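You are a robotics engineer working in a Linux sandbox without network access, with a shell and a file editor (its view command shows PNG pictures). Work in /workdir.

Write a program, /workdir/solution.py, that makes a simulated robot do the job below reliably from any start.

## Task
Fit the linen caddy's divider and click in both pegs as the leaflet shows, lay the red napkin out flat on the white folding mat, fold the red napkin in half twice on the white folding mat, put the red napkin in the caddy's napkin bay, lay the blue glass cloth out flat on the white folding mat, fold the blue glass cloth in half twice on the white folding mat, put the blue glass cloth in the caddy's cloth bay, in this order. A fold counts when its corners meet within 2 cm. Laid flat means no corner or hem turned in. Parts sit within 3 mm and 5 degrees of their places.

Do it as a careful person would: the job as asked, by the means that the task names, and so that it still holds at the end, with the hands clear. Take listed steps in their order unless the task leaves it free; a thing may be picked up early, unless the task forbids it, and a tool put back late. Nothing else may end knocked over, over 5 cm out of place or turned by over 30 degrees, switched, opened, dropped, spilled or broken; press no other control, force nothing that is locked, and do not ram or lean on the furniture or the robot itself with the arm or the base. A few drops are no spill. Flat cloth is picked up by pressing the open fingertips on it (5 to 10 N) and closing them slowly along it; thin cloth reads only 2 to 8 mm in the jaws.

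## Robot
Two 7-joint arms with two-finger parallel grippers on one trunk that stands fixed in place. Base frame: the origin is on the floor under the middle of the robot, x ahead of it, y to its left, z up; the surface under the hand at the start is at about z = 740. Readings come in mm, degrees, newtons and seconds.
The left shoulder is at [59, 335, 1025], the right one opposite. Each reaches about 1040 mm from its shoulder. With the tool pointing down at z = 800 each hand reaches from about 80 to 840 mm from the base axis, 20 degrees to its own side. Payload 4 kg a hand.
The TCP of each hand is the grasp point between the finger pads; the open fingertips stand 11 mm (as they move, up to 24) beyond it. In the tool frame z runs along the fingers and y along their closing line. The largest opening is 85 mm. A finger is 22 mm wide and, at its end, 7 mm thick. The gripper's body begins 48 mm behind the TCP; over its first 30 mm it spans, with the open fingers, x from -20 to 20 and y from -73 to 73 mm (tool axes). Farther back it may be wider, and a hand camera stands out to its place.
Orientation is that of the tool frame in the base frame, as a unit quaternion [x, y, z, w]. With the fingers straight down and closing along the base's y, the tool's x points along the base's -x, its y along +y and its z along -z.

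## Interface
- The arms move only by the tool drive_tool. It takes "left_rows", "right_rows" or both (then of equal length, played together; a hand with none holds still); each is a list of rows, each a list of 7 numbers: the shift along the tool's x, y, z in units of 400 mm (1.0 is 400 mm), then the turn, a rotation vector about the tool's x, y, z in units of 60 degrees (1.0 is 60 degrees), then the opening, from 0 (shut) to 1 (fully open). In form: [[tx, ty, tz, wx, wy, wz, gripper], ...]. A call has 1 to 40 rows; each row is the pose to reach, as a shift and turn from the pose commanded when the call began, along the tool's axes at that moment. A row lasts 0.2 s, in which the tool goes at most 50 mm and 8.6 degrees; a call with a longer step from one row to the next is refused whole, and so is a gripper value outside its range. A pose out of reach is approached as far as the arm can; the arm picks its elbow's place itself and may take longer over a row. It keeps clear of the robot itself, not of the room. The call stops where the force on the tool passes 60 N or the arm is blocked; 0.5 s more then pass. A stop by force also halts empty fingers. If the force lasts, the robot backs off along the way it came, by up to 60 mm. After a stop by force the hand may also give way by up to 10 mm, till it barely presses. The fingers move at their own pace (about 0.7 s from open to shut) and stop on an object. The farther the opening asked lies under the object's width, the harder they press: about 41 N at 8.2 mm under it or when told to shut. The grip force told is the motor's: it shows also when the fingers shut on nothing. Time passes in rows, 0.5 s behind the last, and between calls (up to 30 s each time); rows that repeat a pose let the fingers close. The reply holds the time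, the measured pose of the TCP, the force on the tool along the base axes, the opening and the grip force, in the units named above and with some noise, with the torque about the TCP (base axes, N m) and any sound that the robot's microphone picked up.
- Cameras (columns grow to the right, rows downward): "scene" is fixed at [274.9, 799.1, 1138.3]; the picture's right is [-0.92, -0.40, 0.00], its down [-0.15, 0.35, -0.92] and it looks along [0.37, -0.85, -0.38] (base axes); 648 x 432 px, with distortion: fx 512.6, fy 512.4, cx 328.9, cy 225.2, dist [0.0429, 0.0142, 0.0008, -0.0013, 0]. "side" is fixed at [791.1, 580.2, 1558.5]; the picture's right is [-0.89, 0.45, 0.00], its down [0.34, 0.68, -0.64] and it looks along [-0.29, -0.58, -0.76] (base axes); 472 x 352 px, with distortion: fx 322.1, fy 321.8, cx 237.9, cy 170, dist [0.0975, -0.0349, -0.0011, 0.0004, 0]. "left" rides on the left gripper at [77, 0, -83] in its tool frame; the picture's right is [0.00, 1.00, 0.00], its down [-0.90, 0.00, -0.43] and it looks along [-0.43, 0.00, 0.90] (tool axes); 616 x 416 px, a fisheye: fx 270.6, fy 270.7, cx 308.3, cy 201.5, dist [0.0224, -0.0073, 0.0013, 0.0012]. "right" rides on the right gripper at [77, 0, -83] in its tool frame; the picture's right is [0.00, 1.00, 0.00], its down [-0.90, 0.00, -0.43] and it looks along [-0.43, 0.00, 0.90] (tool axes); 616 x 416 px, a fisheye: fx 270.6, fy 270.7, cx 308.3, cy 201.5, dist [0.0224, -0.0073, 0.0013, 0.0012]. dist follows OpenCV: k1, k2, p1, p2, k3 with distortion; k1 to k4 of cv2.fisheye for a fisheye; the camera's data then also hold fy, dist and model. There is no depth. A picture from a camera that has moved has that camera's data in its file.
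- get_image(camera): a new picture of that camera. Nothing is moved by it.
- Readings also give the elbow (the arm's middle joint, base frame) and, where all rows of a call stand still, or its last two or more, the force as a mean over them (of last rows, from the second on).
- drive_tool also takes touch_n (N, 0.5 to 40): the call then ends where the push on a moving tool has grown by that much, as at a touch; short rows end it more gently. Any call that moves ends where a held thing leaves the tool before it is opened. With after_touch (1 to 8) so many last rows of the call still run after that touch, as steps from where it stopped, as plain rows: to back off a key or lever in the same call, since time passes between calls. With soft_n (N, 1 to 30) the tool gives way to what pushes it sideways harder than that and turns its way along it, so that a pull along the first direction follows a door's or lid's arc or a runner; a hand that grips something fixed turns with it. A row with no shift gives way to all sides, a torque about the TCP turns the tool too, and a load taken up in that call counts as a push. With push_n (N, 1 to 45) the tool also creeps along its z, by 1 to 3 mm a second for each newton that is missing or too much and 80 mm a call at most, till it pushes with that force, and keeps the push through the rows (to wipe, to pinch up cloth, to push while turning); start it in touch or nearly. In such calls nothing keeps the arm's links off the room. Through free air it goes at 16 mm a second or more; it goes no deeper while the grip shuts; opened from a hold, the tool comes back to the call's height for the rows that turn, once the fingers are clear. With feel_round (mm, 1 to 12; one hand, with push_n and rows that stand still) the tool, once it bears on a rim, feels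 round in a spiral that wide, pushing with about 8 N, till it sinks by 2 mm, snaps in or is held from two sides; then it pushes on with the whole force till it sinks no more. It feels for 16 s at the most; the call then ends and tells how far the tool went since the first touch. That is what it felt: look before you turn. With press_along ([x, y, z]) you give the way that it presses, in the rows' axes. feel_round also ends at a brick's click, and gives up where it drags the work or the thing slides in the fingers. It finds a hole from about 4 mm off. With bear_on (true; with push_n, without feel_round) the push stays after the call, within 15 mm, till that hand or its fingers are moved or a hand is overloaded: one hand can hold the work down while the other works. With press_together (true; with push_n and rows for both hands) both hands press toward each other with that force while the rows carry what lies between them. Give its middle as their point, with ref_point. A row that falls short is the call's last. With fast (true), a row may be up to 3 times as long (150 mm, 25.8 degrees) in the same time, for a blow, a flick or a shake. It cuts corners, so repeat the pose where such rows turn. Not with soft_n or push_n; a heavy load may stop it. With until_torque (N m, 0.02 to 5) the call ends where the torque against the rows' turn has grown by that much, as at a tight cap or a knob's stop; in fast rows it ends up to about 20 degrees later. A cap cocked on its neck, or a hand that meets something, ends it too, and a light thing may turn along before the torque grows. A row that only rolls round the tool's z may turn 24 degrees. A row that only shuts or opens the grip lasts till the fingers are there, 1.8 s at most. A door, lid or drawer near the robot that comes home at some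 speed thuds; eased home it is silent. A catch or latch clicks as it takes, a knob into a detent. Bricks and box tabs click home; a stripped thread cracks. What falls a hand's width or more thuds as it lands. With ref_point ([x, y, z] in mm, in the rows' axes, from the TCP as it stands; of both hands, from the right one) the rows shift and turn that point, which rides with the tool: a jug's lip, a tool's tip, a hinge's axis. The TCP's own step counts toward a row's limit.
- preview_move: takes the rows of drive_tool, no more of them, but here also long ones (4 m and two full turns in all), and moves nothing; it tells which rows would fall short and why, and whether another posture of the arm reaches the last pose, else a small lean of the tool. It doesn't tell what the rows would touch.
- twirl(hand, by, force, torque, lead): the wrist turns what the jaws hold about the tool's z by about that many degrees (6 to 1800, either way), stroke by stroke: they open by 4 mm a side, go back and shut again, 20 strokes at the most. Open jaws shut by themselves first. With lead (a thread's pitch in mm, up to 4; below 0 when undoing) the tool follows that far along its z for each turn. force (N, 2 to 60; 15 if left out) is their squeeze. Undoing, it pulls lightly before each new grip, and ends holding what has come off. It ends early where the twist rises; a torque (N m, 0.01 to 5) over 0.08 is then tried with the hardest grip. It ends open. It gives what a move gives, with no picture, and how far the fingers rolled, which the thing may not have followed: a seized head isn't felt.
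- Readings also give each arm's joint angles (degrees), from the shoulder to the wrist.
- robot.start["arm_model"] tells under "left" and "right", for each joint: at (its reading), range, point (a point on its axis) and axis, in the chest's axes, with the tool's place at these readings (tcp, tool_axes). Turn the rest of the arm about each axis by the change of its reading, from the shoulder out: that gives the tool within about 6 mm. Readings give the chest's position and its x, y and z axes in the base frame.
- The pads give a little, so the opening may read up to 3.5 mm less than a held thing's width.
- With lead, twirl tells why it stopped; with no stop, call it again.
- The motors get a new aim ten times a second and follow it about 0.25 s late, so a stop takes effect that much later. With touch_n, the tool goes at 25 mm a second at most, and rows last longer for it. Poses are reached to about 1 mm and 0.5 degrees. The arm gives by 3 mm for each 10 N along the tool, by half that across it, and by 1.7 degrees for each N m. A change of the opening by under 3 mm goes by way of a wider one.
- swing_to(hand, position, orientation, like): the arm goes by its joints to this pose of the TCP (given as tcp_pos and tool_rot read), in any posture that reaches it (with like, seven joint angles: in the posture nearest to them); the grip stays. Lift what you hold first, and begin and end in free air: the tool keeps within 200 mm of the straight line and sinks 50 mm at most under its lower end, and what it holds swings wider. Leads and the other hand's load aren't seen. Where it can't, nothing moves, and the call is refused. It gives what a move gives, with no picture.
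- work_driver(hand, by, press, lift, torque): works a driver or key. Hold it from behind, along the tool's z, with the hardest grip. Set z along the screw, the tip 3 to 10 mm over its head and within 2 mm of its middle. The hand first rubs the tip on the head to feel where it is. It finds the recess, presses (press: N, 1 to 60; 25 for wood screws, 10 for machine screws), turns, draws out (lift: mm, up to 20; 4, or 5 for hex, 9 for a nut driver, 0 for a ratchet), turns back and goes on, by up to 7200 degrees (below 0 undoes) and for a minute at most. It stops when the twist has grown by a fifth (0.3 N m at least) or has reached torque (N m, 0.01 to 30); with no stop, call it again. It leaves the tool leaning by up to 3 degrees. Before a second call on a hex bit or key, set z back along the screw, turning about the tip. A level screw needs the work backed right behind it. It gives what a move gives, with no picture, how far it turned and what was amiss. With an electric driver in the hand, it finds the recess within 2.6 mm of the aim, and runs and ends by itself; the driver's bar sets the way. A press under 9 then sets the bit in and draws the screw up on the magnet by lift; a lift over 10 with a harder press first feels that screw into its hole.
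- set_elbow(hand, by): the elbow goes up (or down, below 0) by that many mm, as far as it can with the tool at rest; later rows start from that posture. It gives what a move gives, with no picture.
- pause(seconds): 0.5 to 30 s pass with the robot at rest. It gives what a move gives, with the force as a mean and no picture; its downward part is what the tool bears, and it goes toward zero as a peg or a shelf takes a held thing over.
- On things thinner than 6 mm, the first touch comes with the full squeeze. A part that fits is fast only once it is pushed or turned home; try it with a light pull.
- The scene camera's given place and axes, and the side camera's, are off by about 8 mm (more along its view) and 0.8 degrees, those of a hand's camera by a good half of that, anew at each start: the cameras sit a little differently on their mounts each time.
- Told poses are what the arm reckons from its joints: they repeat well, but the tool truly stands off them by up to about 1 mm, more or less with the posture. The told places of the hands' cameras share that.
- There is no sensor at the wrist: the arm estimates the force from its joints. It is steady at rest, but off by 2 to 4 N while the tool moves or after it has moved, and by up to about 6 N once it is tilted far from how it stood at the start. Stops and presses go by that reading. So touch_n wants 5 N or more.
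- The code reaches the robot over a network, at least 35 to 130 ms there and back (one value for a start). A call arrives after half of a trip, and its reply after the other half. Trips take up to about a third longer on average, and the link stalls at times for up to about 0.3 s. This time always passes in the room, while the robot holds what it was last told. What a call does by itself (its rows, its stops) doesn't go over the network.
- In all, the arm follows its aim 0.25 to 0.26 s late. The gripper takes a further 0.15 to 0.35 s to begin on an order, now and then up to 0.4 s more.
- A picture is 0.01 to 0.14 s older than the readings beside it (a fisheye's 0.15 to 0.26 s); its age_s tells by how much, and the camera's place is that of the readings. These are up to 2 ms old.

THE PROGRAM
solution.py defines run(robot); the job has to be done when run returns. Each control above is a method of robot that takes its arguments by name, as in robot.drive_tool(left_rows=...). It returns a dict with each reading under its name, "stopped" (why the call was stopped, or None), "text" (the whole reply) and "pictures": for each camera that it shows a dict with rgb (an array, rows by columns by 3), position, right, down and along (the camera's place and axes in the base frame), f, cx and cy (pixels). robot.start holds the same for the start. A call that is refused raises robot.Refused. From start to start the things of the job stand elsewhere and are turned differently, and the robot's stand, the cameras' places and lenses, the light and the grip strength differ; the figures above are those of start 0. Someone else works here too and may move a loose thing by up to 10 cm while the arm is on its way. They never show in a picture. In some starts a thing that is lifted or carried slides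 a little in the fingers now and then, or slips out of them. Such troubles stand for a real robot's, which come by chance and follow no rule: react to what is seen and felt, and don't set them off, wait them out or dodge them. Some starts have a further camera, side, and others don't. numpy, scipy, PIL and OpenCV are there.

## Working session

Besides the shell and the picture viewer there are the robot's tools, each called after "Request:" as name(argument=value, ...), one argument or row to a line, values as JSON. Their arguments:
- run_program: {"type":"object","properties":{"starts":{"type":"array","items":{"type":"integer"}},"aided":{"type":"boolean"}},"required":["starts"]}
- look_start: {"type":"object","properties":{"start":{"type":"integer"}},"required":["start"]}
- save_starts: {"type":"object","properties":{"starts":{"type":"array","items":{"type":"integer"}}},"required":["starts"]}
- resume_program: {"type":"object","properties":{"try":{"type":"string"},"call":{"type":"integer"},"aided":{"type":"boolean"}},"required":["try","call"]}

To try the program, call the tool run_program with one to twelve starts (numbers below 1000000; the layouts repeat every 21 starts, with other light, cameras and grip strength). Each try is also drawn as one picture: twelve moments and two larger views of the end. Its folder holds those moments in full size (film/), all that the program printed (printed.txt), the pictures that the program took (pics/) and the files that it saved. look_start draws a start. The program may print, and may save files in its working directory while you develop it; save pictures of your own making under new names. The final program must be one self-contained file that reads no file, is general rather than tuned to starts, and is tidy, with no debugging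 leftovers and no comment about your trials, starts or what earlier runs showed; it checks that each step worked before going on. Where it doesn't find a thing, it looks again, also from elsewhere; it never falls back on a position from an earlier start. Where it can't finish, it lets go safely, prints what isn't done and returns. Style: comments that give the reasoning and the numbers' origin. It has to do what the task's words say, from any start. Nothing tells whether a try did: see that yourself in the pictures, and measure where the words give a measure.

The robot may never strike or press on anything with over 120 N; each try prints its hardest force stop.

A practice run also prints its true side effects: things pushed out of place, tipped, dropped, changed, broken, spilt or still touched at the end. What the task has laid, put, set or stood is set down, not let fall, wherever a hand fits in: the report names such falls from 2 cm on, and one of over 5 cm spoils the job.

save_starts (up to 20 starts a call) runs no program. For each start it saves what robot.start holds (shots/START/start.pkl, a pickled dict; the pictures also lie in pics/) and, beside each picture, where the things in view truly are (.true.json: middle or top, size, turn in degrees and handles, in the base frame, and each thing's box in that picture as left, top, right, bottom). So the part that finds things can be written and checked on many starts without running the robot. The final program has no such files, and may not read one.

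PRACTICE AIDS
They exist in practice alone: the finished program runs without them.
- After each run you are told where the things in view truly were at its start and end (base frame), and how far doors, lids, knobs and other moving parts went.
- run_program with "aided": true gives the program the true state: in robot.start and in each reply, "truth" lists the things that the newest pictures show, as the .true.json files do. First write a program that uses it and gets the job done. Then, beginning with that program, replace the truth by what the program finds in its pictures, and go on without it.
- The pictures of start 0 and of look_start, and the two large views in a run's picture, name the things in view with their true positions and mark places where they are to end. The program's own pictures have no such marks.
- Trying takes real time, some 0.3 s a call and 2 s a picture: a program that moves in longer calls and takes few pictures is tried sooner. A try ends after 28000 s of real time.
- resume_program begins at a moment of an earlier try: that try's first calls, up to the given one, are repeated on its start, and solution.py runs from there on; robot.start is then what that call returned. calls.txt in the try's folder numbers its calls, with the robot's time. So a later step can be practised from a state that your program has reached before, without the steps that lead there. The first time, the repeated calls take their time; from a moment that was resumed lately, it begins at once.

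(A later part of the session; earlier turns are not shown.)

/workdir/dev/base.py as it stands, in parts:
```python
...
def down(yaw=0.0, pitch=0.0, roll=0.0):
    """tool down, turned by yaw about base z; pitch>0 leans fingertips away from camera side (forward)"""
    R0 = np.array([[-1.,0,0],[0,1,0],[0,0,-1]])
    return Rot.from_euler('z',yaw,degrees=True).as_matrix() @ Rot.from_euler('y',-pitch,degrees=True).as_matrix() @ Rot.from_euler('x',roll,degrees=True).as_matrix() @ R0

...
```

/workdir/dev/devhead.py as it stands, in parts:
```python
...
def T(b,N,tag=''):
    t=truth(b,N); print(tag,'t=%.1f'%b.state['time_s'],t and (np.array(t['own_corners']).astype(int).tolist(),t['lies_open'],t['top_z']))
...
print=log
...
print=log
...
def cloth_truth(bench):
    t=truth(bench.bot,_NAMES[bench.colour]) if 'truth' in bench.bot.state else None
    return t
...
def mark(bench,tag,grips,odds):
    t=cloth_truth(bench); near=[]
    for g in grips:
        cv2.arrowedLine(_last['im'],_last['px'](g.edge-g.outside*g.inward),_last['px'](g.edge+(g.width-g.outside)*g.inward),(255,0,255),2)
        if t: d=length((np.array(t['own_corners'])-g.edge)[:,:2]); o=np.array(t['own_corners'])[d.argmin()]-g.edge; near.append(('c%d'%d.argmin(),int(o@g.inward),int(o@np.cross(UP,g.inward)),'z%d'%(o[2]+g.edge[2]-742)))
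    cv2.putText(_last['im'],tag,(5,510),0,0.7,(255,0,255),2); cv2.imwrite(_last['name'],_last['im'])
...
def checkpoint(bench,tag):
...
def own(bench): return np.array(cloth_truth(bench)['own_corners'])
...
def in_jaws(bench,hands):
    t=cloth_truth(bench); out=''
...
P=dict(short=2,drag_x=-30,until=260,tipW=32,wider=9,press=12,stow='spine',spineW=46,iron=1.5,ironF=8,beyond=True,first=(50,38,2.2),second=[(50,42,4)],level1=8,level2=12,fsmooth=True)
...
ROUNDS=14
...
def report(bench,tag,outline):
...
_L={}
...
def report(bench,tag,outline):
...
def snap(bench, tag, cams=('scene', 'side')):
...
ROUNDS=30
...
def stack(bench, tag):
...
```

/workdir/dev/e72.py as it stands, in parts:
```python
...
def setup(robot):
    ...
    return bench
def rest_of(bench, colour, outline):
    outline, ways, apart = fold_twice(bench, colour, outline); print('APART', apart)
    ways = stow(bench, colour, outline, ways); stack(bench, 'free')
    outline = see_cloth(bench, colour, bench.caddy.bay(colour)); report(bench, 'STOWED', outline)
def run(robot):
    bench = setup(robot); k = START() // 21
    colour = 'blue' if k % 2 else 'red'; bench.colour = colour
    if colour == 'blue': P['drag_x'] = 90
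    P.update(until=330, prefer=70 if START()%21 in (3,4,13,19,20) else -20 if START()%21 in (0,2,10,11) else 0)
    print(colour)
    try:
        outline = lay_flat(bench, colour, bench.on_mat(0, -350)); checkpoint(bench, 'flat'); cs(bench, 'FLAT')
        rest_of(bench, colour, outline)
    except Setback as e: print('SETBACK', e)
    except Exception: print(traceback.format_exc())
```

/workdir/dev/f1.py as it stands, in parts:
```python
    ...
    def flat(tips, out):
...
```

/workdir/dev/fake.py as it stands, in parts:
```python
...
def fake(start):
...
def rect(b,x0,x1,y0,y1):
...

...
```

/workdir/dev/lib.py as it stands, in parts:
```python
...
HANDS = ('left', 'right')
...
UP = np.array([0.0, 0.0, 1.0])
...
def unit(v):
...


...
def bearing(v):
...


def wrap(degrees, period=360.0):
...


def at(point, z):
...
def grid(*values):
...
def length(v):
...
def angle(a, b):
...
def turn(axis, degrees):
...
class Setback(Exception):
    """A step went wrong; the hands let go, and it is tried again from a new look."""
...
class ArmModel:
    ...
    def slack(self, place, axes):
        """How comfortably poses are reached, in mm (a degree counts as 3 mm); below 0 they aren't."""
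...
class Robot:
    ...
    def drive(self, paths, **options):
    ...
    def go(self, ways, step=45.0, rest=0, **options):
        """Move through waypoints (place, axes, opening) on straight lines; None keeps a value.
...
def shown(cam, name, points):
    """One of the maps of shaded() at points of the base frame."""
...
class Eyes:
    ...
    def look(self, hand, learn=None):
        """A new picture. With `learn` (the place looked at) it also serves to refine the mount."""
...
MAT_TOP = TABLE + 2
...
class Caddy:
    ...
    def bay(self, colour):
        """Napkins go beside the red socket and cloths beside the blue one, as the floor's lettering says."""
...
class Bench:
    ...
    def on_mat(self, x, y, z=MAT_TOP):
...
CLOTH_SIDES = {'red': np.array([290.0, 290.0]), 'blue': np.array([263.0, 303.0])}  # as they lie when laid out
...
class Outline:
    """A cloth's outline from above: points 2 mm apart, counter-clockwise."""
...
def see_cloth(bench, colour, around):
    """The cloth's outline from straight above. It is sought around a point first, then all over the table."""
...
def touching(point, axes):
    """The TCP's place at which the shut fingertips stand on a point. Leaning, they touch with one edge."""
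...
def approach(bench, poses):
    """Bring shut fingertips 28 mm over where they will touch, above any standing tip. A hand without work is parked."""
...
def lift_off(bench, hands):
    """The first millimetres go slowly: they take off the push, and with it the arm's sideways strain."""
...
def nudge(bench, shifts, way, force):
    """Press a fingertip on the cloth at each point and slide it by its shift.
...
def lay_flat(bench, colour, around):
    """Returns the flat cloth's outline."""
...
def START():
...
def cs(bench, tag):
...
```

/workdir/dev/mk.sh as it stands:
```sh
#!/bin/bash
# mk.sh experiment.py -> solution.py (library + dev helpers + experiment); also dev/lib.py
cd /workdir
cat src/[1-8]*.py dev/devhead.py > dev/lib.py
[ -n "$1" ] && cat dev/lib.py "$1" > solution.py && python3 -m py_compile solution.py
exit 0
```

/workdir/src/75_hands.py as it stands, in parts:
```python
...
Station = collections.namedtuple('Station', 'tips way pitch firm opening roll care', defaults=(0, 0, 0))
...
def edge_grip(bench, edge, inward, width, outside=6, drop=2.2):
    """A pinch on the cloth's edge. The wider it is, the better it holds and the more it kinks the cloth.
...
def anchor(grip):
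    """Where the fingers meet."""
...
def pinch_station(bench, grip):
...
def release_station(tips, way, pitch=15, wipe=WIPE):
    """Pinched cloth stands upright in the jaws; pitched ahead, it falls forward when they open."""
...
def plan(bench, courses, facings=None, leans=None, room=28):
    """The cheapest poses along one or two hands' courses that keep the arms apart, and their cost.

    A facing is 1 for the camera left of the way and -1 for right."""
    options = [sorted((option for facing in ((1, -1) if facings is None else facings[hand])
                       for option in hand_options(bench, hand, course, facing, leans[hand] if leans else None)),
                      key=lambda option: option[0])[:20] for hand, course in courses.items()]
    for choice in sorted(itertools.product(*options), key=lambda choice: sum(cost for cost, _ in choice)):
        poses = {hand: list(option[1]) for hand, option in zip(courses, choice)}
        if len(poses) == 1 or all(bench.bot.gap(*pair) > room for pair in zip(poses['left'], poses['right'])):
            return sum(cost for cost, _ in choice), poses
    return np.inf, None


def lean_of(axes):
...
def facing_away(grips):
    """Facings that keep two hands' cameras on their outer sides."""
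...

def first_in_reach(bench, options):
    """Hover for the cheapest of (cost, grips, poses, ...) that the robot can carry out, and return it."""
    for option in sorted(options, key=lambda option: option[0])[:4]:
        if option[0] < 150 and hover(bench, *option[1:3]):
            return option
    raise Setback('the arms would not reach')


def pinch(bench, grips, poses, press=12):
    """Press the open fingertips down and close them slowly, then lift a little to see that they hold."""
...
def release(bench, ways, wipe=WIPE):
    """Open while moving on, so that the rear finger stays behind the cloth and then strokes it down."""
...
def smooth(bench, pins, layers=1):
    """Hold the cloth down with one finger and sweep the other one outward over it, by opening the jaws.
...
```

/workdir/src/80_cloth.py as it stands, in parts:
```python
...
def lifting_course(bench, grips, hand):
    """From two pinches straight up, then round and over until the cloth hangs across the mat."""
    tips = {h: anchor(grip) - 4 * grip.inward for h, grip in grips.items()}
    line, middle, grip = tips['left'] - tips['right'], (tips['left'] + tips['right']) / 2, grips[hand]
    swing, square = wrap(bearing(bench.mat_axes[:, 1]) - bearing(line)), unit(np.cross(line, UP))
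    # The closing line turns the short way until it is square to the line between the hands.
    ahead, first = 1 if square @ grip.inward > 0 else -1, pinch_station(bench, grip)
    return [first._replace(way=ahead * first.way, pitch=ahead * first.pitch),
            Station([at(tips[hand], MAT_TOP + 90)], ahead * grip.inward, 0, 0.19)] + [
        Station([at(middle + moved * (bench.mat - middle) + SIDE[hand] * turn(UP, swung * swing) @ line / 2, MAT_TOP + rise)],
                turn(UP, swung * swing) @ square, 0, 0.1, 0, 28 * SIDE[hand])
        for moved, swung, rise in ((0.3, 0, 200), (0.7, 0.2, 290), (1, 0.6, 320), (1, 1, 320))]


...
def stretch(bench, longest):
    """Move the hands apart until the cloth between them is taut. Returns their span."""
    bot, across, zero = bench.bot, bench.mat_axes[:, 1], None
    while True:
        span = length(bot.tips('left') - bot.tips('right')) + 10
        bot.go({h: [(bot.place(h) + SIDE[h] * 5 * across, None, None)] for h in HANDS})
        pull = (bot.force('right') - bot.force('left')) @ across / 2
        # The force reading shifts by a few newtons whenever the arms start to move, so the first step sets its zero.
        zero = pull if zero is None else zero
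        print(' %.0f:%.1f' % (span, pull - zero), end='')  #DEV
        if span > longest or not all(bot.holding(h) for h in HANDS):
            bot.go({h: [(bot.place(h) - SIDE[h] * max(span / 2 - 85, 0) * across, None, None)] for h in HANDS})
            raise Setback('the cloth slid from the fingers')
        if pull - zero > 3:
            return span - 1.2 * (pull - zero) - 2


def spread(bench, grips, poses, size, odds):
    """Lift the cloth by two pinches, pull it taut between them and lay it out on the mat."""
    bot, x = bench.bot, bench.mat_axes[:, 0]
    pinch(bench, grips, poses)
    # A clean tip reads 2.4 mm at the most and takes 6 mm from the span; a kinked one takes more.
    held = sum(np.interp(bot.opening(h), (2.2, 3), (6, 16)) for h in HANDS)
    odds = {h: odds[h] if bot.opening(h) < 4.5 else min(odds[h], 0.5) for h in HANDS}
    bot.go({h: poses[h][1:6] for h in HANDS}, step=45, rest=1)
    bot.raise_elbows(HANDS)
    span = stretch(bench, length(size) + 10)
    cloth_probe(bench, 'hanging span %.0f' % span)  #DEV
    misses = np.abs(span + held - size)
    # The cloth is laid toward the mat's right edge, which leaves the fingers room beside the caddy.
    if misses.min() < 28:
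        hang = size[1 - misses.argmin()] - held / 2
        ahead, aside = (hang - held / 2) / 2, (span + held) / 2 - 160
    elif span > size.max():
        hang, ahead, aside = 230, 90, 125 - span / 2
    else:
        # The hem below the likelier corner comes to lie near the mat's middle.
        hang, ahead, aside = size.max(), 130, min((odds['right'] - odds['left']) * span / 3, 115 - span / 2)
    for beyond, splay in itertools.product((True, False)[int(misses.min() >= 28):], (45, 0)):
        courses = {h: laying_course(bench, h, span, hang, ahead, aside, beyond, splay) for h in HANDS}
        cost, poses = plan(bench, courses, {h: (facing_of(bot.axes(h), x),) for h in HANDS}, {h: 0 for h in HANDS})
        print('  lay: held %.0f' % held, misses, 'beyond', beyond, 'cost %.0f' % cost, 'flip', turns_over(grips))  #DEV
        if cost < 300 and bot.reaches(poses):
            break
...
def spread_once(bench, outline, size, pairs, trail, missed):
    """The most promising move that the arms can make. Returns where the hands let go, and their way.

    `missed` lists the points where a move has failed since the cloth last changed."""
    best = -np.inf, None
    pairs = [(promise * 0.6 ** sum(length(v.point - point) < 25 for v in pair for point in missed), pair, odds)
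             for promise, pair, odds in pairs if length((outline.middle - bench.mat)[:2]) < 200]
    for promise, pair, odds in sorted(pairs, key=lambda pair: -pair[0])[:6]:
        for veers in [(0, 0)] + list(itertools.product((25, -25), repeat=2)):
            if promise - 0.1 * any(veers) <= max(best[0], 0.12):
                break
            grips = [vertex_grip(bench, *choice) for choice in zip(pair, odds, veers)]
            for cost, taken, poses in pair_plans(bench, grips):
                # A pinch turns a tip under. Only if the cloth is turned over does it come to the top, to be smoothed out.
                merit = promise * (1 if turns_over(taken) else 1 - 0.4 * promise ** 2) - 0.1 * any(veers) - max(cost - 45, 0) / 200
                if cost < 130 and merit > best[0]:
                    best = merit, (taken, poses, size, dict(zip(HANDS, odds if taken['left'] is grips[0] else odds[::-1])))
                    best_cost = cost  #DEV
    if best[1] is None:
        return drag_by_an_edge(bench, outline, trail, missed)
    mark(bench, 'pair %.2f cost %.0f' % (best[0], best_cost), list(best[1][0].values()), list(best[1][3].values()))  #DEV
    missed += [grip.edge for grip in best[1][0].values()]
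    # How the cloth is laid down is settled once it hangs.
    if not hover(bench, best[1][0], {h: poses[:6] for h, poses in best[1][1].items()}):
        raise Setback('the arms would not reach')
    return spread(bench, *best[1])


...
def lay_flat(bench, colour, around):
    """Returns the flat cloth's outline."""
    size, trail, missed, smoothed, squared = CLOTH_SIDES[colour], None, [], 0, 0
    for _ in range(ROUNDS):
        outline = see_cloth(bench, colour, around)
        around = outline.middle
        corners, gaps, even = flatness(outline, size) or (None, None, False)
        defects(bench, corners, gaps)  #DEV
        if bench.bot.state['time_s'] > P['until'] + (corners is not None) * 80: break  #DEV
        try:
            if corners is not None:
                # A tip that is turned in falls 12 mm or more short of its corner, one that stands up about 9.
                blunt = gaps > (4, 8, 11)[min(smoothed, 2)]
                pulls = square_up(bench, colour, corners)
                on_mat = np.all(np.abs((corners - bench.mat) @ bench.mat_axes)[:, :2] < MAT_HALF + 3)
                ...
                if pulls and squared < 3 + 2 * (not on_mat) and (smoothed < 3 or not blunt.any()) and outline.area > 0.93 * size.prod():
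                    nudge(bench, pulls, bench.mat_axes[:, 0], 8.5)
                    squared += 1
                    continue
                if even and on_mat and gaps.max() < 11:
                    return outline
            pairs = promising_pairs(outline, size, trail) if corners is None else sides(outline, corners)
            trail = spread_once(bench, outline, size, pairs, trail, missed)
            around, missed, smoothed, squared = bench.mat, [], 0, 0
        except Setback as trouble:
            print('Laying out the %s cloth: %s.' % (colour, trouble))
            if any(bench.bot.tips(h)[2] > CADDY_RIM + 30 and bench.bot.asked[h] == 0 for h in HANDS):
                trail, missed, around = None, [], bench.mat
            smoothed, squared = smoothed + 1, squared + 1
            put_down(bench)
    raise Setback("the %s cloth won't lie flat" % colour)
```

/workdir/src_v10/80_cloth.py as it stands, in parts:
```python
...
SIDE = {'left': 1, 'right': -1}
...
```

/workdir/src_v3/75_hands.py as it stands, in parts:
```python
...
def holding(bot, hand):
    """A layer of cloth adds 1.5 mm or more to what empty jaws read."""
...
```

```bash
cd /workdir; cp -r src src_v12; cat > src/85_fold.py <<'EOF'


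# ---------------------------------------------------------------- folding
# A corner is named by its `ways`: the outward directions of its two edges, the fold's direction first.

def corner_of(outline, ways):
    """Where the outermost edges within 32 mm of a corner would meet."""
    corner = outline.box[np.argmax(outline.box @ sum(ways))]
    for _ in range(3):
        local = (outline.rim - corner) @ np.transpose(ways)
        corner = corner + sum(way * max(local[(np.abs(local[:, 1 - k] + 16) < 16) & (np.abs(local[:, k]) < 70), k], default=0)
                              for k, way in enumerate(ways))
    return corner


def corner_grip(bench, outline, ways, width):
    """A pinch on a corner, along its diagonal."""
    corner, inward = corner_of(outline, ways), -unit(sum(ways))
    near = outline.rim[length(np.cross(outline.rim - corner, inward)) < 11]
    return edge_grip(bench, corner + min((near - corner) @ inward, default=0) * inward, inward, width, 9, width * np.radians(3))


def peeling_course(bench, grip, roll=0):
    """A pinch on several layers, and a lift that bares the mat below them. Only upright does it catch the lowest."""
    return [pinch_station(bench, grip._replace(care=0.6)),
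            Station([at(anchor(grip) + 30 * grip.inward, MAT_TOP + 40)], grip.inward, -8, 0.29, 0, roll)]


def peel(bench, colour, hand, grip, poses):
    """Carry out a peeling course. If a layer stays behind, the others are laid back and the result is False."""
    bot = bench.bot
    pinch(bench, {hand: grip}, poses, P['press2'])
    bot.go({hand: poses[hand][1:2]}, step=25, rest=2)
    below = grip.edge + grid(np.arange(12, 29, 2), np.arange(-4, 5, 2)) @ np.array([grip.inward, np.cross(UP, grip.inward)])
    cam = bench.eyes.look(hand)
    seen = shown(cam, colour, below)
    print('  left behind? %.2f of %d' % ((seen > 0.5).mean(), np.isfinite(seen).sum()), (seen.reshape(9, 5) > 0.5).sum(1), in_jaws(bench, [hand]))  #DEV
    cv2.imwrite('behind%03d.jpg' % bot.state['time_s'], cam['rgb'][..., ::-1])  #DEV
    if (seen > 0.5).mean() < 0.3:
        return True
    place, axes, _ = poses[hand][0]
    bot.go({hand: [(place + 20 * UP + 14 * grip.inward, axes, None), (place + 7 * UP, axes, None)]}, step=25, rest=1)
    release(bench, {hand: -grip.inward}, wipe=10)
    return False


def folding_course(grip, end, way, roll):
    """From above a pinch over to `end`, where the corner points along `way`."""
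    start, swing = at(anchor(grip), MAT_TOP), wrap(bearing(way) - bearing(grip.inward))
    # The arc stays a tenth inside the half circle about the crease, so the lower half isn't lifted.
    return [Station([start + (end - start) * s + np.sin(np.pi * s) ** 0.8 * 0.45 * length(end - start) * UP],
                    turn(UP, s * swing) @ grip.inward, 20 * s * s - 3, 0.29, 0, roll)
            for s in np.arange(1, 8) / 8] + [release_station(end, way, 20, wipe=10)]


def halved(outline, way):
    """The outline that a fold along this way should leave."""
    side = np.cross(UP, way)
    ring = [corner_of(outline, (way, sign * side)) for sign in (1, -1)]
    ring += [(corner_of(outline, (way, sign * side)) + corner_of(outline, (-way, sign * side))) / 2 for sign in (-1, 1)]
    return Outline(np.concatenate([np.linspace(ring[k - 1], ring[k], 100, endpoint=False) for k in range(4)]), True)


def fold_options(bench, outline, way, side, second):
    """The ways to share a fold between the hands, as (cost, grips, poses, ways at the end).

    The first grip is the one toward `side`, which for the second fold is the open side."""
    sides = np.outer((1, -1), side)
    widths, tucks, (ahead, aside) = P['second'] if second else P['first']
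    grips = [corner_grip(bench, outline, (-way, each), width) for each, width in zip(sides, widths)]
    ways = unit(way + sides)
    ends = np.array([corner_of(outline, (way, each)) for each in sides]) - np.array(tucks)[:, None] * ways + ahead * way + aside * side
    # The cloth between the hands doesn't stretch.
    excess = unit(ends[1] - ends[0]) * max(length(ends[1] - ends[0]) - length(anchor(grips[1]) - anchor(grips[0])) - 8, 0)
    ends += np.outer((0, -1) if second else (0.5, -0.5), excess)
    # Half a cloth apart, the hands are too wide to stand upright, so they roll away from each other.
    rolls = 12 * second * np.cross(way, sides)[:, 2]
    courses = [[pinch_station(bench, grip)] + folding_course(grip, at(end, MAT_TOP + (P['level2'] if second else P['level1'])), along, roll)
               for grip, end, along, roll in zip(grips, ends, ways, rolls)]
    if second:
        # The open corner is taken first. Beside the crease one layer brings the other along, so that hand may lean.
        peeling = peeling_course(bench, grips[0], 1.5 * rolls[0])
        courses[0][:2] = peeling + peeling[1:]
        courses[1][0] = courses[1][0]._replace(care=0.03)
    options = []
    for hands in itertools.permutations(HANDS):
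        taken = dict(zip(hands, grips))
        if (taken['left'].edge - taken['right'].edge)[1] > -60:
            cost, poses = plan(bench, dict(zip(hands, courses)), facing_away(taken) if second else None)
            if second and poses:
                place, axes, _ = poses[hands[1]][0]
                poses[hands[1]].insert(0, (place - 70 * side + 25 * UP, axes, None))
            # A fold needs the whole sweep, to catch every layer and to keep the cloth in its place.
            options.append((cost + 30 * sum(grip.sweep < grip.width for grip in grips), taken, poses, dict(zip(hands, ways))))
    return options


def fold(bench, colour, outline, way, side, second):
    """Carry two corners over to the other two. The result is False if a layer stayed behind and nothing was folded."""
    bot, options = bench.bot, fold_options(bench, outline, way, side, second)
    print('  fold options', [(np.round(o[0]).item(), ''.join(h[0] for h in o[1])) for o in options], round(bearing(way)))  #DEV
    _, grips, poses, ways = first_in_reach(bench, options, 250)
    mark(bench, 'fold', list(grips.values()), [g.sweep for g in grips.values()])  #DEV
    layers(bench, grips, way)  #DEV
    if second:
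        one, other = grips
        if not peel(bench, colour, one, grips[one], poses):
            return False
        pinch(bench, {other: grips[other]}, {other: poses[other][1:]})
    else:
        pinch(bench, grips, poses)
    bot.go({h: poses[h][1 + second:] if not second else poses[h][2:] for h in grips}, step=25, rest=1)
    print('  over pitch %s lean %s' % ([round(np.degrees(np.arcsin(-bot.axes(h)[:, 2] @ ways[h]))) for h in grips], [round(lean_of(bot.axes(h))) for h in grips]), in_jaws(bench, grips))  #DEV
    stack(bench, 'held')  #DEV
    release(bench, ways, wipe=10)
    stack(bench, 'laid')  #DEV
    return True


def fold_ways(bench, colour, outline):
    """The directions of the two folds with which the arms find folding and stowing easiest."""
    x, y = bench.mat_axes.T[:2]
    best = np.inf, (-x, y)
    for first, second in itertools.product((-x, x), (y, -y)):
        half = halved(outline, first)
        costs = [min(option[0] for option in options) for options in (
            fold_options(bench, outline, first, second, False), fold_options(bench, half, second, first, True),
            stow_options(bench, colour, halved(half, second), (second, first)))]
        print('   ways', round(bearing(first)), round(bearing(second)), np.round(costs).tolist())  #DEV
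        if sum(costs) < best[0]:
            best = sum(costs), (first, second)
        if sum(costs) < 70:
            break
    return best[1]


def turn_down(bench, corners, layers):
    """Smooth the tips of some corners, given as (place, ways), of a cloth with so many layers."""
    smooth(bench, [(corner - 58 * unit(sum(ways)), unit(sum(ways))) for corner, ways in corners], layers)


def align(bench, colour, bases):
    """Slide the upper half back where the outline has grown past the lower half's corners, given as (place, ways).

    Returns the outline and the most that it still sticks out."""
    for attempt in range(P['aligns'] + 1):
        outline = see_cloth(bench, colour, (bases[0][0] + bases[1][0]) / 2 - 70 * bases[0][1][0])
        report(bench, 'ONCE', outline)  #DEV
        corners = [corner_of(outline, ways) for _, ways in bases]
        overs = np.array([np.array(ways) @ (corner - base) for corner, (base, ways) in zip(corners, bases)])
        print('   overs', overs.round().tolist())  #DEV
        # What the upper half sticks out at one end, it falls short at the other. The first end may stick out a little.
        aside = np.maximum(overs[:, 1] - (4, 1), 0) @ [ways[1] for _, ways in bases]
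        # The crease springs back by about 4 mm.
        shifts = [-aside - (over[0] + 3) * (over[0] > 5) * ways[0] for over, (_, ways) in zip(overs, bases)]
        if attempt == P['aligns'] or length(np.array(shifts)).max() < 4:
            return outline, overs.max()
        nudge(bench, [(at(corner - 34 * sum(ways), MAT_TOP), shift) for corner, (_, ways), shift in zip(corners, bases, shifts)
                      if length(shift) > 4], bases[0][1][0], 5)


def edges_at(cam, colour, corner, ways):
    """How far out each of a corner's two edges lies, along its last 45 mm."""
    steps = np.arange(-60, 30, 0.5)
    patch = np.nan_to_num(shown(cam, colour, corner + steps[:, None, None] * ways[0] + steps[:, None] * ways[1]), nan=1) > 0.5
    patch = cv2.morphologyEx(patch.astype(np.uint8), cv2.MORPH_CLOSE, cv2.getStructuringElement(cv2.MORPH_ELLIPSE, (25, 25)))
    return np.array([each[steps > -25][:, (steps > -45) & (steps < -5)].sum(0) / 2 - 25 for each in (patch, patch.T)])


def draw_out(bench, colour, corner, ways, short):
    """Draw the upper layers out at a corner, along those of its ways where they may be short.

    The layers look alike, but the outline starts to follow the finger when the upper ones get there."""
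    bot, point, outward = bench.bot, at(corner - 44 * sum(ways), MAT_TOP + 3), unit(sum(ways))
    options = []
    for hand, veer in itertools.product(HANDS, (0, -45, 45)):
        # The camera stands over the corner.
        station = Station([point, point + 30 * outward], turn(UP, veer - 90) @ outward, 0, 0.6, 2, 0, 0.02)
        cost, poses = plan(bench, {hand: [station]}, {hand: (1,)})
        options.append((cost + 0.1 * abs(veer), hand, poses[hand][0][1]))
    cost, hand, axes = min(options, key=lambda option: option[0])
    place, before = touching(point, axes), None
    approach(bench, {hand: (place, axes)})
    bot.drive({hand: [(place + rise * UP, axes, 0) for rise in (16, 7, 7, 7, 7)]}, push_n=P['drawF'])
    for _ in range(8):
        cam = bench.eyes.look(hand)
        edges = edges_at(cam, colour, corner, ways)
        before = edges if before is None else before
        grown = ndimage.median_filter(edges - before, (1, 15)).max(1)
        short = short & (grown < 2.5)
        stack(bench, 'draw %s %s grown %s' % (hand[0], ((bot.place(hand) - place) @ np.transpose(ways)).round(), grown))  #DEV
        cv2.imwrite('draw%04d.jpg' % (10 * bot.state['time_s']), cam['rgb'][..., ::-1])  #DEV
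        if not short.any():
            break
        bot.drive({hand: [(bot.place(hand) + step * short @ np.array(ways), axes, 0) for step in (2, 4, 4)]}, push_n=P['drawF'])
    lift_off(bench, [hand])
    stack(bench, 'drawn')  #DEV


def fold_twice(bench, colour, outline):
    """Returns the folded cloth's outline and the ways of its open corner."""
    first, second = fold_ways(bench, colour, outline)
    bases = [(corner_of(outline, ways), ways) for ways in ((first, second), (first, -second))]
    fold(bench, colour, outline, first, second, False)
    for _ in range(4):
        turn_down(bench, bases, 2)
        stack(bench, 'smoothed')  #DEV
        outline, apart = align(bench, colour, bases)
        checkpoint(bench, 'once')  #DEV
        if apart > 18 or outline.area > 0.6 * CLOTH_SIDES[colour].prod():
            raise Setback("the corners of the first fold don't meet")
        ways = second, first
        base = corner_of(outline, ways)
        if fold(bench, colour, outline, second, first, True):
            break
    else:
        raise Setback('the fingers catch only one layer')
    turn_down(bench, [(base, ways)], 4)
    outline = see_cloth(bench, colour, base - 70 * sum(ways))
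    report(bench, 'TWICE', outline)  #DEV
    over = np.array(ways) @ (corner_of(outline, ways) - base)
    print('   over', over.round().tolist())  #DEV
    draw_out(bench, colour, base, ways, over < 6)
    outline = see_cloth(bench, colour, base - 70 * sum(ways))
    report(bench, 'TWICE', outline)  #DEV
    print('   over', (np.array(ways) @ (corner_of(outline, ways) - base)).round().tolist())  #DEV
    bench.base = base  #DEV
    return outline, ways
EOF
cp src/88_stow.py dev/stow_crease.py
cat > src/88_stow.py <<'EOF'


# ---------------------------------------------------------------- into the bay

def stowing_course(bench, grip, end, way, hang):
    """Lift the folded cloth by its open corner, and draw it along `way` over the bay's walls so that it trails flat.

    `end` is where the fingertips get to on the floor, and `hang` the cloth's length below them."""
    # Stations are told along the pinch's inward way, which points back from the way that the cloth goes.
    start, swing = at(anchor(grip), MAT_TOP), wrap(bearing(-way) - bearing(grip.inward))
    lifted, above = start + 0.55 * hang * grip.inward + (hang + 55) * UP, end - (hang + 70) * way + (hang + 55) * UP
    course = [Station([start + 75 * grip.inward + 120 * UP], grip.inward, -10, 0.29)]
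    course += [Station([lifted + share * (above - lifted)], turn(UP, share * swing) @ grip.inward, -10, 0.29) for share in (0, 0.33, 0.67, 1)]
    return peeling_course(bench, grip) + course + [
        Station([end - back * way + rise * UP], -way, -10, firm, opening)
        for back, rise, firm, opening in ((hang + 35, hang + 25, 0.29, 0), (120, 150, 0.29, 0), (55, 85, 0.29, 0), (12, 40, 0.29, 0), (0, 9, 0.6, 16))]


def stow_options(bench, colour, outline, ways):
    """The ways to put a folded cloth in its bay, as (cost, grips, poses, the way of its open corner there)."""
    caddy, grip = bench.caddy, corner_grip(bench, outline, ways, P['stowW'])
    sides = np.ptp(outline.rim @ np.transpose(ways), axis=0)
    options = []
    for hand, sign in itertools.product(HANDS, (1, -1)):
        way = unit(caddy.y + sign * caddy.x)
        reach = length(sides) / 2 - (grip.sweep - grip.outside)
        cost, poses = plan(bench, {hand: stowing_course(bench, grip, caddy.bay(colour) + reach * way, way, reach + length(sides) / 2)})
        # Coming from the caddy's end, the cloth isn't drawn over the divider.
        over_divider = way @ (caddy.bay(colour) - caddy.middle) > 0
        options.append((cost + 8 * over_divider + 0.05 * angle(way, -grip.inward), {hand: grip}, poses, way))
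    return options


def stow(bench, colour, outline, ways):
    """Put the folded cloth in its bay. Held together, its corners can't drift apart on the way."""
    bot = bench.bot
    for _ in range(3):
        options = stow_options(bench, colour, outline, ways)
        print('  stow options', [round(o[0]) for o in options])  #DEV
        _, grips, poses, way = first_in_reach(bench, options, 250)
        (hand, grip), = grips.items()
        mark(bench, 'stow', [grip], [grip.sweep, bearing(way)])  #DEV
        if peel(bench, colour, hand, grip, poses):
            break
        turn_down(bench, [(corner_of(outline, ways), ways)], 4)
        outline = see_cloth(bench, colour, outline.middle)
        report(bench, 'TWICE', outline)  #DEV
    else:
        raise Setback("the fingers don't catch every layer")
    bot.go({hand: poses[hand][2:7]}, step=28, rest=4)
    stack(bench, 'hanging'); print(in_jaws(bench, [hand])); snap(bench, 'hang', ('scene',))  #DEV
    bot.go({hand: poses[hand][7:]}, step=20, rest=2)
    stack(bench, 'down'); snap(bench, 'down', ('scene',))  #DEV
    release(bench, {hand: way}, wipe=6)
EOF
python3 - <<'EOF'
import re
p='/workdir/src/75_hands.py'; s=open(p).read()
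s=s.replace('''    A facing is 1 for the camera left of the way and -1 for right."""''','''    Two courses end together. A facing is 1 for the camera left of the way and -1 for right."""''')
s=s.replace("zip(poses['left'], poses['right'])):\n            return sum","zip(poses['left'][::-1], poses['right'][::-1])):\n            return sum")
s=s.replace("def first_in_reach(bench, options):","def first_in_reach(bench, options, dearest=150):").replace("if option[0] < 150 and hover","if option[0] < dearest and hover")
open(p,'w').write(s)
p='/workdir/src/85_fold.py'; s=open(p).read()
s=s.replace("poses[h][1 + second:] if not second else poses[h][2:] for","poses[h][1 + second:] for")
open(p,'w').write(s)
p='/workdir/src/80_cloth.py'; s=open(p).read()
s=s.replace('''    return [first._replace(way=ahead * first.way''','''    # The hands come up 30 mm closer than they gripped, so that the cloth between them starts slack.
    line = line - 30 * unit(line) * (length(line) > 160)
    return [first._replace(way=ahead * first.way''')
s=s.replace('''        print(' %.0f:%.1f' % (span, pull - zero), end='')  #DEV
        if span > longest or not all(bot.holding(h) for h in HANDS):
            bot.go({h: [(bot.place(h) - SIDE[h] * max(span / 2 - 85, 0) * across, None, None)] for h in HANDS})
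            raise Setback('the cloth slid from the fingers')
''','''        print(' %.0f:%.1f(%.1f %.1f)' % (span, pull - zero, bot.opening('left'), bot.opening('right')), end='')  #DEV
        if span > longest or not all(bot.holding(h) for h in HANDS):
            print(in_jaws(bench, HANDS)); snap(bench, 'stretch', ('scene',))  #DEV
            bot.go({h: [(bot.place(h) - SIDE[h] * max(span / 2 - 95, 0) * across, None, None)] for h in HANDS})
            if span > longest:
                return 190
            raise Setback('the cloth slid from the fingers')
''')
s=s.replace("span = stretch(bench, length(size) + 10)","span = stretch(bench, size.max() + 50)")
s=s.replace('''    elif span > size.max():
        hang, ahead, aside = 230, 90, 125 - span / 2
''','')
s=s.replace('''    """Move the hands apart until the cloth between them is taut. Returns their span."""''','''    """Move the hands apart until the cloth between them is taut, and return their span.

    Past the `longest` span they hold no hem, and they go back to one that is easy to lay down."""''')
s=s.replace('''    size, trail, missed, smoothed, squared = CLOTH_SIDES[colour], None, [], 0, 0
    for _ in range(ROUNDS):
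        outline = see_cloth(bench, colour, around)
        around = outline.middle
''','''    size, trail, missed, smoothed, squared, last = CLOTH_SIDES[colour], None, [], 0, 0, None
    for _ in range(ROUNDS):
        outline = see_cloth(bench, colour, around)
        if last is not None and np.percentile(length(outline.rim[::5, None] - last.rim).min(1), 90) > 22:
            missed = []
        around, last = outline.middle, outline
''')
s=s.replace("around, missed, smoothed, squared = bench.mat, [], 0, 0","around, smoothed, squared = bench.mat, 0, 0")
s=s.replace("trail, missed, around = None, [], bench.mat","trail, around = None, bench.mat")
s=s.replace("`missed` lists the points where a move has failed since the cloth last changed.","`missed` lists the points that were gripped since the cloth last changed its shape.")
open(p,'w').write(s)
EOF
cat >> dev/devhead.py <<'EOF'
P.update(first=((32,32),(17,17),(3,3)),second=((32,40),(17,30),(-4,0)),aligns=3,drawF=5,stowW=38,closeups=False)
def layers(bench,grips,way):
    """note which corners a fold moves"""
    t=cloth_truth(bench)
    if not t: return
    c=own(bench); order=np.argsort(c@way)
    if t['lies_open']>0.7:
        _L.clear(); _L['first']=way; _L['pairs']={}
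        for h,g in grips.items():
            top=min(order[:2],key=lambda k:length(c[k]-g.edge)); side=np.cross(UP,way); side=side*np.sign(side@(c[top]-c.mean(0)))
            _L['pairs'][h]=(top,max(order[2:],key=lambda k:c[k]@side),side)
    elif 'pairs' in _L:
        _L['second']=way; a,b=sorted(_L['pairs'].values(),key=lambda p:-p[2]@way); _L['stack']=[a[1],a[0],b[0],b[1]]
EOF
cat > dev/f11.py <<'EOF'
from fake import *
import time
for s in (1,3,0,4,5,8,10,11,13,17,16):
  for col in ('red','blue'):
    b,api=fake(s); o=rect(b,-149,149,-160,138) if col=='red' else rect(b,-155,155,-160,117); t=time.time()
    print('start',s,b.mat,col)
    first,second=fold_ways(b,col,o); print('  chosen',round(bearing(first)),round(bearing(second)),'%.1fs'%(time.time()-t))
    h=halved(o,first)
    for opt in (fold_options(b,o,first,second,False),fold_options(b,h,second,first,True),stow_options(b,col,halved(h,second),(second,first))):
        c,g,p,w=min(opt,key=lambda o:o[0])
        print('    ',round(c),[(k,'lean',[round(lean_of(q[1])) for q in p[k]]) for k in g] if p else None)
EOF
dev/mk.sh; cd dev; timeout 550 python3 f11.py
```

```text
start 1 [ 398. -135.  742.] red
   ways -180 90 [36.0, 355.0, 10.0]
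   ways -180 -90 [35.0, 87.0, 33.0]
   ways 0 90 [77.0, 29.0, 4.0]
   ways 0 -90 [77.0, 13.0, 8.0]
  chosen 0 -90 15.6s
     77 [('right', 'lean', [-20, -20, -20, -20, -20, -20, -20, -20, -19]), ('left', 'lean', [-4, -4, -4, -4, -4, -4, -4, -4, -4])]
     13 [('right', 'lean', [0, -18, -18, -12, -12, -12, -12, -12, -12, 0]), ('left', 'lean', [-4, -4, -16, -16, -16, -16, -20, -28, -27, -19])]
     8 [('right', 'lean', [0, 0, 0, 0, 0, 0, 0, 0, 0, 0, 0, -4])]
start 1 [ 398. -135.  742.] blue
   ways -180 90 [35.0, 125.0, 7.0]
   ways -180 -90 [34.0, 91.0, 16.0]
   ways 0 90 [91.0, 29.0, 8.0]
   ways 0 -90 [91.0, 13.0, 35.0]
  chosen 0 90 16.0s
     91 [('left', 'lean', [0, 0, 0, 0, 0, 0, 0, 0, 0]), ('right', 'lean', [-20, -20, -20, -20, -20, -20, -20, -20, -19])]
     29 [('right', 'lean', [0, -18, -18, -12, -12, -12, -12, -12, -12, 0]), ('left', 'lean', [-12, -12, -32, -28, -24, -24, -24, -24, -23, -15])]
     8 [('left', 'lean', [0, 0, 0, 0, 0, 0, 0, 0, 0, 0, 0, 0])]
start 3 [448. -35. 742.] red
   ways -180 90 [39.0, 37.0, 14.0]
   ways -180 -90 [39.0, 60.0, 35.0]
   ways 0 90 [90.0, 57.0, 8.0]
   ways 0 -90 [89.0, 17.0, 24.0]
  chosen -180 90 16.8s
     39 [('left', 'lean', [0, 0, 0, 0, 0, 0, 0, -12, -16]), ('right', 'lean', [0, 0, 0, 0, 0, 0, 0, -19, 4])]
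     37 [('left', 'lean', [0, -22, -22, -20, -16, -12, -12, -12, -16, -16]), ('right', 'lean', [0, 0, -12, -12, -12, -12, -12, -12, -12, 0])]
     14 [('right', 'lean', [0, 0, 0, 0, 0, 0, 4, 4, 4, 4, 4, 0])]
start 3 [448. -35. 742.] blue
   ways -180 90 [38.0, 36.0, 31.0]
   ways -180 -90 [40.0, 62.0, 22.0]
   ways 0 90 [77.0, 56.0, 8.0]
   ways 0 -90 [77.0, 16.0, 68.0]
  chosen -180 90 16.1s
     38 [('left', 'lean', [0, 0, 0, 0, 0, 0, 0, -8, -16]), ('right', 'lean', [0, 0, 0, 0, 0, 0, 0, -19, 4])]
     36 [('left', 'lean', [0, -22, -22, -16, -16, -12, -12, -12, -16, -16]), ('right', 'lean', [0, 0, -12, -12, -12, -12, -12, -12, -12, 0])]
     31 [('right', 'lean', [0, 0, 0, 0, 0, 8, 23, 23, 23, 23, 23, 12])]
start 0 [498. -35. 742.] red
   ways -180 90 [31.0, 52.0, 18.0]
   ways -180 -90 [31.0, 43.0, 34.0]
   ways 0 90 [45.0, 102.0, 5.0]
   ways 0 -90 [44.0, 101.0, 31.0]
  chosen -180 90 16.8s
     31 [('left', 'lean', [0, 0, 0, 0, 0, 0, 0, -12, -19]), ('right', 'lean', [-4, -16, -12, -8, -4, -4, -4, -12, -15])]
     52 [('left', 'lean', [-4, -22, -22, -20, -20, -16, -16, -16, -20, -19]), ('right', 'lean', [0, 0, -12, -12, -12, -12, -12, -12, -12, 0])]
     18 [('right', 'lean', [0, 0, 0, 0, 0, 4, 8, 8, 8, 8, 8, 4])]
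start 0 [498. -35. 742.] blue
   ways -180 90 [31.0, 45.0, 25.0]
   ways -180 -90 [31.0, 32.0, 23.0]
   ways 0 90 [44.0, 100.0, 8.0]
   ways 0 -90 [44.0, 77.0, 82.0]
  chosen -180 -90 15.7s
     31 [('right', 'lean', [-4, -16, -12, -8, -4, -4, -4, -12, -15]), ('left', 'lean', [0, 0, 0, 0, 0, 0, 0, -8, -19])]
     32 [('left', 'lean', [0, -18, -18, -12, -12, -12, -16, -20, -16, -11]), ('right', 'lean', [0, 0, -12, -12, -12, -12, -12, -12, -12, 0])]
     23 [('left', 'lean', [0, 0, 0, 0, 0, 0, -8, -8, -4, -4, -8, 0])]
start 4 [ 498. -135.  742.] red
   ways -180 90 [18.0, 30.0, 9.0]
  chosen -180 90 4.1s
     18 [('left', 'lean', [0, 0, 0, 0, 0, 0, 0, 0, -15]), ('right', 'lean', [0, -8, -4, 0, 0, 0, 0, -8, -11])]
     30 [('left', 'lean', [0, -30, -30, -24, -16, -12, -12, -12, -12, -15]), ('right', 'lean', [0, 0, -12, -12, -12, -12, -12, -12, -12, 0])]
     9 [('right', 'lean', [0, 0, 0, 0, 0, 0, 0, 0, 0, 0, 0, 0])]
start 4 [ 498. -135.  742.] blue
   ways -180 90 [21.0, 28.0, 9.0]
  chosen -180 90 4.1s
     21 [('left', 'lean', [0, 0, 0, 0, 0, 0, 0, 0, -15]), ('right', 'lean', [0, -8, -4, 0, 0, 0, 0, -8, -15])]
     28 [('left', 'lean', [0, -30, -30, -24, -16, -12, -12, -12, -12, -15]), ('right', 'lean', [0, 0, -12, -12, -12, -12, -12, -12, -12, 0])]
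     9 [('left', 'lean', [0, 0, 0, 0, 0, 0, 8, 4, 0, 0, 0, -8])]
start 5 [ 548. -185.  742.] red
   ways -180 90 [29.0, 72.0, 8.0]
   ways -180 -90 [29.0, 1017.0, 46.0]
   ways 0 90 [18.0, inf, 9.0]
   ways 0 -90 [16.0, 1242.0, 12.0]
  chosen -180 90 18.2s
     29 [('left', 'lean', [8, 8, 8, 8, 8, 8, 8, 8, 8]), ('right', 'lean', [0, -4, 0, 0, 0, 0, 0, -4, -8])]
     72 [('left', 'lean', [-8, -38, -38, -28, -24, -20, -20, -20, -20, -15]), ('right', 'lean', [4, 4, -8, -8, -8, -8, -8, -8, -8, 4])]
     8 [('left', 'lean', [0, 0, 0, 0, 0, 0, 0, 0, 0, 0, 0, 4])]
start 5 [ 548. -185.  742.] blue
   ways -180 90 [30.0, 67.0, 17.0]
   ways -180 -90 [30.0, 640.0, 61.0]
   ways 0 90 [22.0, 1194.0, 33.0]
   ways 0 -90 [23.0, inf, 59.0]
  chosen -180 90 18.1s
     30 [('left', 'lean', [8, 12, 8, 8, 8, 8, 8, 8, 8]), ('right', 'lean', [0, -4, 0, 0, 0, 0, 0, -4, -8])]
     67 [('left', 'lean', [-8, -38, -38, -28, -24, -20, -20, -20, -20, -15]), ('right', 'lean', [4, 4, -8, -8, -8, -8, -8, -8, -8, 4])]
     17 [('left', 'lean', [0, 0, 0, 0, 0, 0, 4, 4, 4, 4, 4, 4])]
start 8 [498. -85. 742.] red
   ways -180 90 [26.0, 41.0, 11.0]
   ways -180 -90 [26.0, 54.0, 29.0]
   ways 0 90 [31.0, 203.0, 5.0]
   ways 0 -90 [31.0, 186.0, 22.0]
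  chosen -180 90 16.4s
     26 [('left', 'lean', [0, 0, 0, 0, 0, 0, 0, -4, -19]), ('right', 'lean', [-4, -16, -8, -4, -4, -4, -4, -8, -15])]
     41 [('left', 'lean', [-4, -26, -26, -24, -20, -16, -16, -16, -16, -19]), ('right', 'lean', [0, 0, -12, -12, -12, -12, -12, -12, -12, 0])]
     11 [('right', 'lean', [0, 0, 0, 0, 0, 0, 4, 4, 4, 4, 4, 0])]
start 8 [498. -85. 742.] blue
   ways -180 90 [26.0, 41.0, 8.0]
   ways -180 -90 [26.0, 103.0, 21.0]
   ways 0 90 [31.0, 457.0, 9.0]
   ways 0 -90 [31.0, 193.0, 68.0]
  chosen -180 90 17.7s
     26 [('left', 'lean', [0, 0, 0, 0, 0, 0, 0, 0, -19]), ('right', 'lean', [-4, -16, -8, -4, -4, -4, -4, -8, -15])]
     41 [('left', 'lean', [-4, -26, -26, -20, -16, -16, -16, -16, -16, -19]), ('right', 'lean', [0, 0, -12, -12, -12, -12, -12, -12, -12, 0])]
     8 [('left', 'lean', [0, 0, 0, 0, 0, 0, 12, 0, 0, 0, 0, -8])]
start 10 [598. -85. 742.] red
   ways -180 90 [36.0, 126.0, 9.0]
   ways -180 -90 [36.0, 178.0, 29.0]
   ways 0 90 [19.0, inf, 33.0]
   ways 0 -90 [17.0, 1023.0, 41.0]
  chosen -180 90 18.1s
     36 [('left', 'lean', [8, 8, 8, 8, 8, 8, 8, 8, 8]), ('right', 'lean', [0, 0, 0, 0, 0, 0, 0, 0, -8])]
     126 [('left', 'lean', [-4, -29, -29, -28, -24, -20, -16, -16, -16, -19]), ('right', 'lean', [0, 0, -12, -12, -12, -12, -12, -12, -12, 8])]
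     9 [('left', 'lean', [0, 0, 0, 0, 0, 0, 0, 0, 0, 0, 0, 4])]
start 10 [598. -85. 742.] blue
   ways -180 90 [36.0, 119.0, 19.0]
   ways -180 -90 [36.0, 52.0, 36.0]
   ways 0 90 [20.0, 1636.0, 61.0]
   ways 0 -90 [20.0, inf, 105.0]
  chosen -180 -90 17.9s
     36 [('right', 'lean', [0, -4, 0, 0, 0, 0, 0, 0, -8]), ('left', 'lean', [8, 12, 8, 8, 8, 8, 8, 8, 8])]
     52 [('left', 'lean', [-8, -26, -26, -20, -20, -20, -24, -28, -27, -22]), ('right', 'lean', [-4, -4, -16, -16, -16, -16, -16, -16, -16, -4])]
     36 [('left', 'lean', [0, 4, 4, 8, 4, 0, -14, -22, -8, -4, -8, 4])]
start 11 [598. -35. 742.] red
   ways -180 90 [32.0, 151.0, 9.0]
   ways -180 -90 [32.0, 47.0, 31.0]
   ways 0 90 [17.0, 1222.0, 17.0]
   ways 0 -90 [15.0, 1379.0, 52.0]
  chosen -180 -90 16.9s
     32 [('right', 'lean', [0, 0, 0, 0, 0, 0, 0, 0, 4]), ('left', 'lean', [4, 8, 4, 4, 4, 4, 4, 4, 8])]
     47 [('left', 'lean', [-4, -22, -22, -16, -16, -20, -24, -28, -27, -19]), ('right', 'lean', [-16, -16, -24, -20, -20, -20, -24, -24, -23, -15])]
     31 [('left', 'lean', [0, 0, 0, 4, 0, 0, 0, -4, -12, -12, -8, 0])]
start 11 [598. -35. 742.] blue
   ways -180 90 [39.0, 142.0, 16.0]
   ways -180 -90 [39.0, 38.0, 33.0]
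   ways 0 90 [17.0, 1213.0, 36.0]
   ways 0 -90 [17.0, 1089.0, 121.0]
  chosen -180 -90 18.2s
     39 [('right', 'lean', [0, 0, 0, 0, 0, 0, 0, 0, 4]), ('left', 'lean', [4, 8, 4, 4, 4, 4, 4, 4, 8])]
     38 [('left', 'lean', [-4, -22, -22, -16, -16, -20, -24, -28, -27, -19]), ('right', 'lean', [-12, -12, -24, -24, -20, -20, -20, -20, -20, -11])]
     33 [('left', 'lean', [0, 0, 0, 4, 4, 0, -33, -27, -8, -4, -8, 0])]
start 13 [ 448. -135.  742.] red
   ways -180 90 [26.0, 31.0, 9.0]
  chosen -180 90 4.1s
     26 [('left', 'lean', [0, 0, 0, 0, 0, 0, 0, -4, -12]), ('right', 'lean', [0, -8, -4, 0, 0, 0, 0, -12, -19])]
     31 [('left', 'lean', [0, -26, -26, -16, -16, -12, -12, -12, -12, -12]), ('right', 'lean', [0, 0, -12, -12, -12, -12, -12, -12, -12, 0])]
     9 [('right', 'lean', [0, 0, 0, 0, 0, 0, 0, 0, 0, 0, 0, 0])]
start 13 [ 448. -135.  742.] blue
   ways -180 90 [27.0, 30.0, 7.0]
  chosen -180 90 4.5s
     27 [('left', 'lean', [0, 0, 0, 0, 0, 0, 0, 0, -12]), ('right', 'lean', [0, -8, -4, 0, 0, 0, 0, -12, -22])]
     30 [('left', 'lean', [0, -26, -26, -16, -12, -12, -12, -12, -12, -12]), ('right', 'lean', [0, 0, -12, -12, -12, -12, -12, -12, -12, 0])]
     7 [('left', 'lean', [0, 0, 0, 0, 0, 0, 0, 0, 0, 0, 0, -8])]
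start 17 [ 547. -135.  742.] red
   ways -180 90 [22.0, 65.0, 9.0]
   ways -180 -90 [21.0, 24.0, 28.0]
   ways 0 90 [21.0, 1072.0, 8.0]
   ways 0 -90 [21.0, 1436.0, 21.0]
  chosen -180 -90 16.3s
     21 [('right', 'lean', [0, -4, -4, 0, 0, 0, 0, -4, -8]), ('left', 'lean', [0, 4, 0, 0, 0, 0, 0, 0, -19])]
     24 [('left', 'lean', [-4, -22, -22, -16, -16, -16, -20, -28, -27, -19]), ('right', 'lean', [4, 4, -8, -8, -8, -8, -8, -8, -8, 4])]
     28 [('left', 'lean', [0, 8, 8, 8, 4, 0, 0, 0, -4, -4, -4, 4])]
start 17 [ 547. -135.  742.] blue
   ways -180 90 [24.0, 58.0, 14.0]
   ways -180 -90 [23.0, 27.0, 30.0]
   ways 0 90 [23.0, 972.0, 26.0]
   ways 0 -90 [23.0, 1259.0, 71.0]
  chosen -180 -90 15.2s
     23 [('right', 'lean', [0, -4, -4, 0, 0, 0, 0, -4, -8]), ('left', 'lean', [4, 8, 4, 4, 4, 4, 4, 4, -15])]
     27 [('left', 'lean', [-4, -22, -22, -16, -16, -16, -20, -28, -23, -19]), ('right', 'lean', [8, 8, -4, -4, -4, -4, -4, -4, -4, 8])]
     30 [('left', 'lean', [0, 8, 8, 8, 4, 0, -15, -8, -4, -8, -4, 4])]
start 16 [447.  15. 742.] red
   ways -180 90 [40.0, 44.0, 21.0]
   ways -180 -90 [40.0, 43.0, 41.0]
   ways 0 90 [96.0, 50.0, 9.0]
   ways 0 -90 [94.0, 64.0, 34.0]
  chosen -180 90 15.4s
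     40 [('left', 'lean', [0, 0, 0, 0, 0, 0, 0, -16, 0]), ('right', 'lean', [0, 0, 0, 0, 0, 0, 0, -16, 0])]
     44 [('left', 'lean', [0, -18, -18, -20, -16, -12, -12, -12, -16, -20]), ('right', 'lean', [0, 0, -12, -12, -12, -12, -12, -12, -12, 0])]
     21 [('right', 'lean', [0, 0, 0, 0, 0, 4, 8, 8, 8, 8, 12, 8])]
start 16 [447.  15. 742.] blue
   ways -180 90 [39.0, 47.0, 41.0]
   ways -180 -90 [39.0, 52.0, 26.0]
   ways 0 90 [94.0, 62.0, 8.0]
   ways 0 -90 [94.0, 35.0, 46.0]
  chosen -180 -90 14.9s
     39 [('right', 'lean', [0, 0, 0, 0, 0, 0, 0, -16, 0]), ('left', 'lean', [0, 0, 0, 0, 0, 0, 0, -12, 0])]
     52 [('right', 'lean', [0, -18, -18, -16, -16, -12, -12, -12, -16, 0]), ('left', 'lean', [-12, -12, -24, -24, -24, -24, -24, -24, -23, -11])]
     26 [('left', 'lean', [0, 0, 0, 0, 0, 0, -4, 0, -8, -16, -12, -4])]
```

```bash
cd /workdir; python3 - <<'EOF'
s=open('dev/e72.py').read()
s=s[:s.index('def rest_of')]
s+='''def rest_of(bench, colour, outline):
    outline, ways = fold_twice(bench, colour, outline)
    if START() // 21 % 3 == 0:
        nudge(bench, [(at(bench.base - 30 * sum(ways), MAT_TOP + 3), -12 * sum(ways))], ways[0], 5); stack(bench, 'pushed')
        draw_out(bench, colour, bench.base, ways, np.array([True, True]))
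        outline = see_cloth(bench, colour, bench.base - 70 * sum(ways)); report(bench, 'TWICE', outline)
    stow(bench, colour, outline, ways); stack(bench, 'free')
    outline = see_cloth(bench, colour, bench.caddy.bay(colour)); report(bench, 'STOWED', outline)
def run(robot):
    bench = setup(robot); k = START() // 21
    colour = 'blue' if k % 2 else 'red'; bench.colour = colour
    if colour == 'blue': P['drag_x'] = 90
    P.update(until=340, stowW=(38, 32, 44, 38)[k // 2 % 4])
    print(colour, P['stowW'])
    try:
        outline = lay_flat(bench, colour, bench.on_mat(0, -350)); checkpoint(bench, 'flat'); cs(bench, 'FLAT')
        rest_of(bench, colour, outline)
    except Setback as e: print('SETBACK', e)
    except Exception: print(traceback.format_exc())
'''
open('dev/e73.py','w').write(s)
print([21*k+l for k,l in zip(range(120,132),(0,1,3,4,5,8,10,11,13,16,17,12))])
EOF
dev/mk.sh dev/e73.py
```

```text
[2520, 2542, 2565, 2587, 2609, 2633, 2656, 2678, 2701, 2725, 2747, 2763]
```

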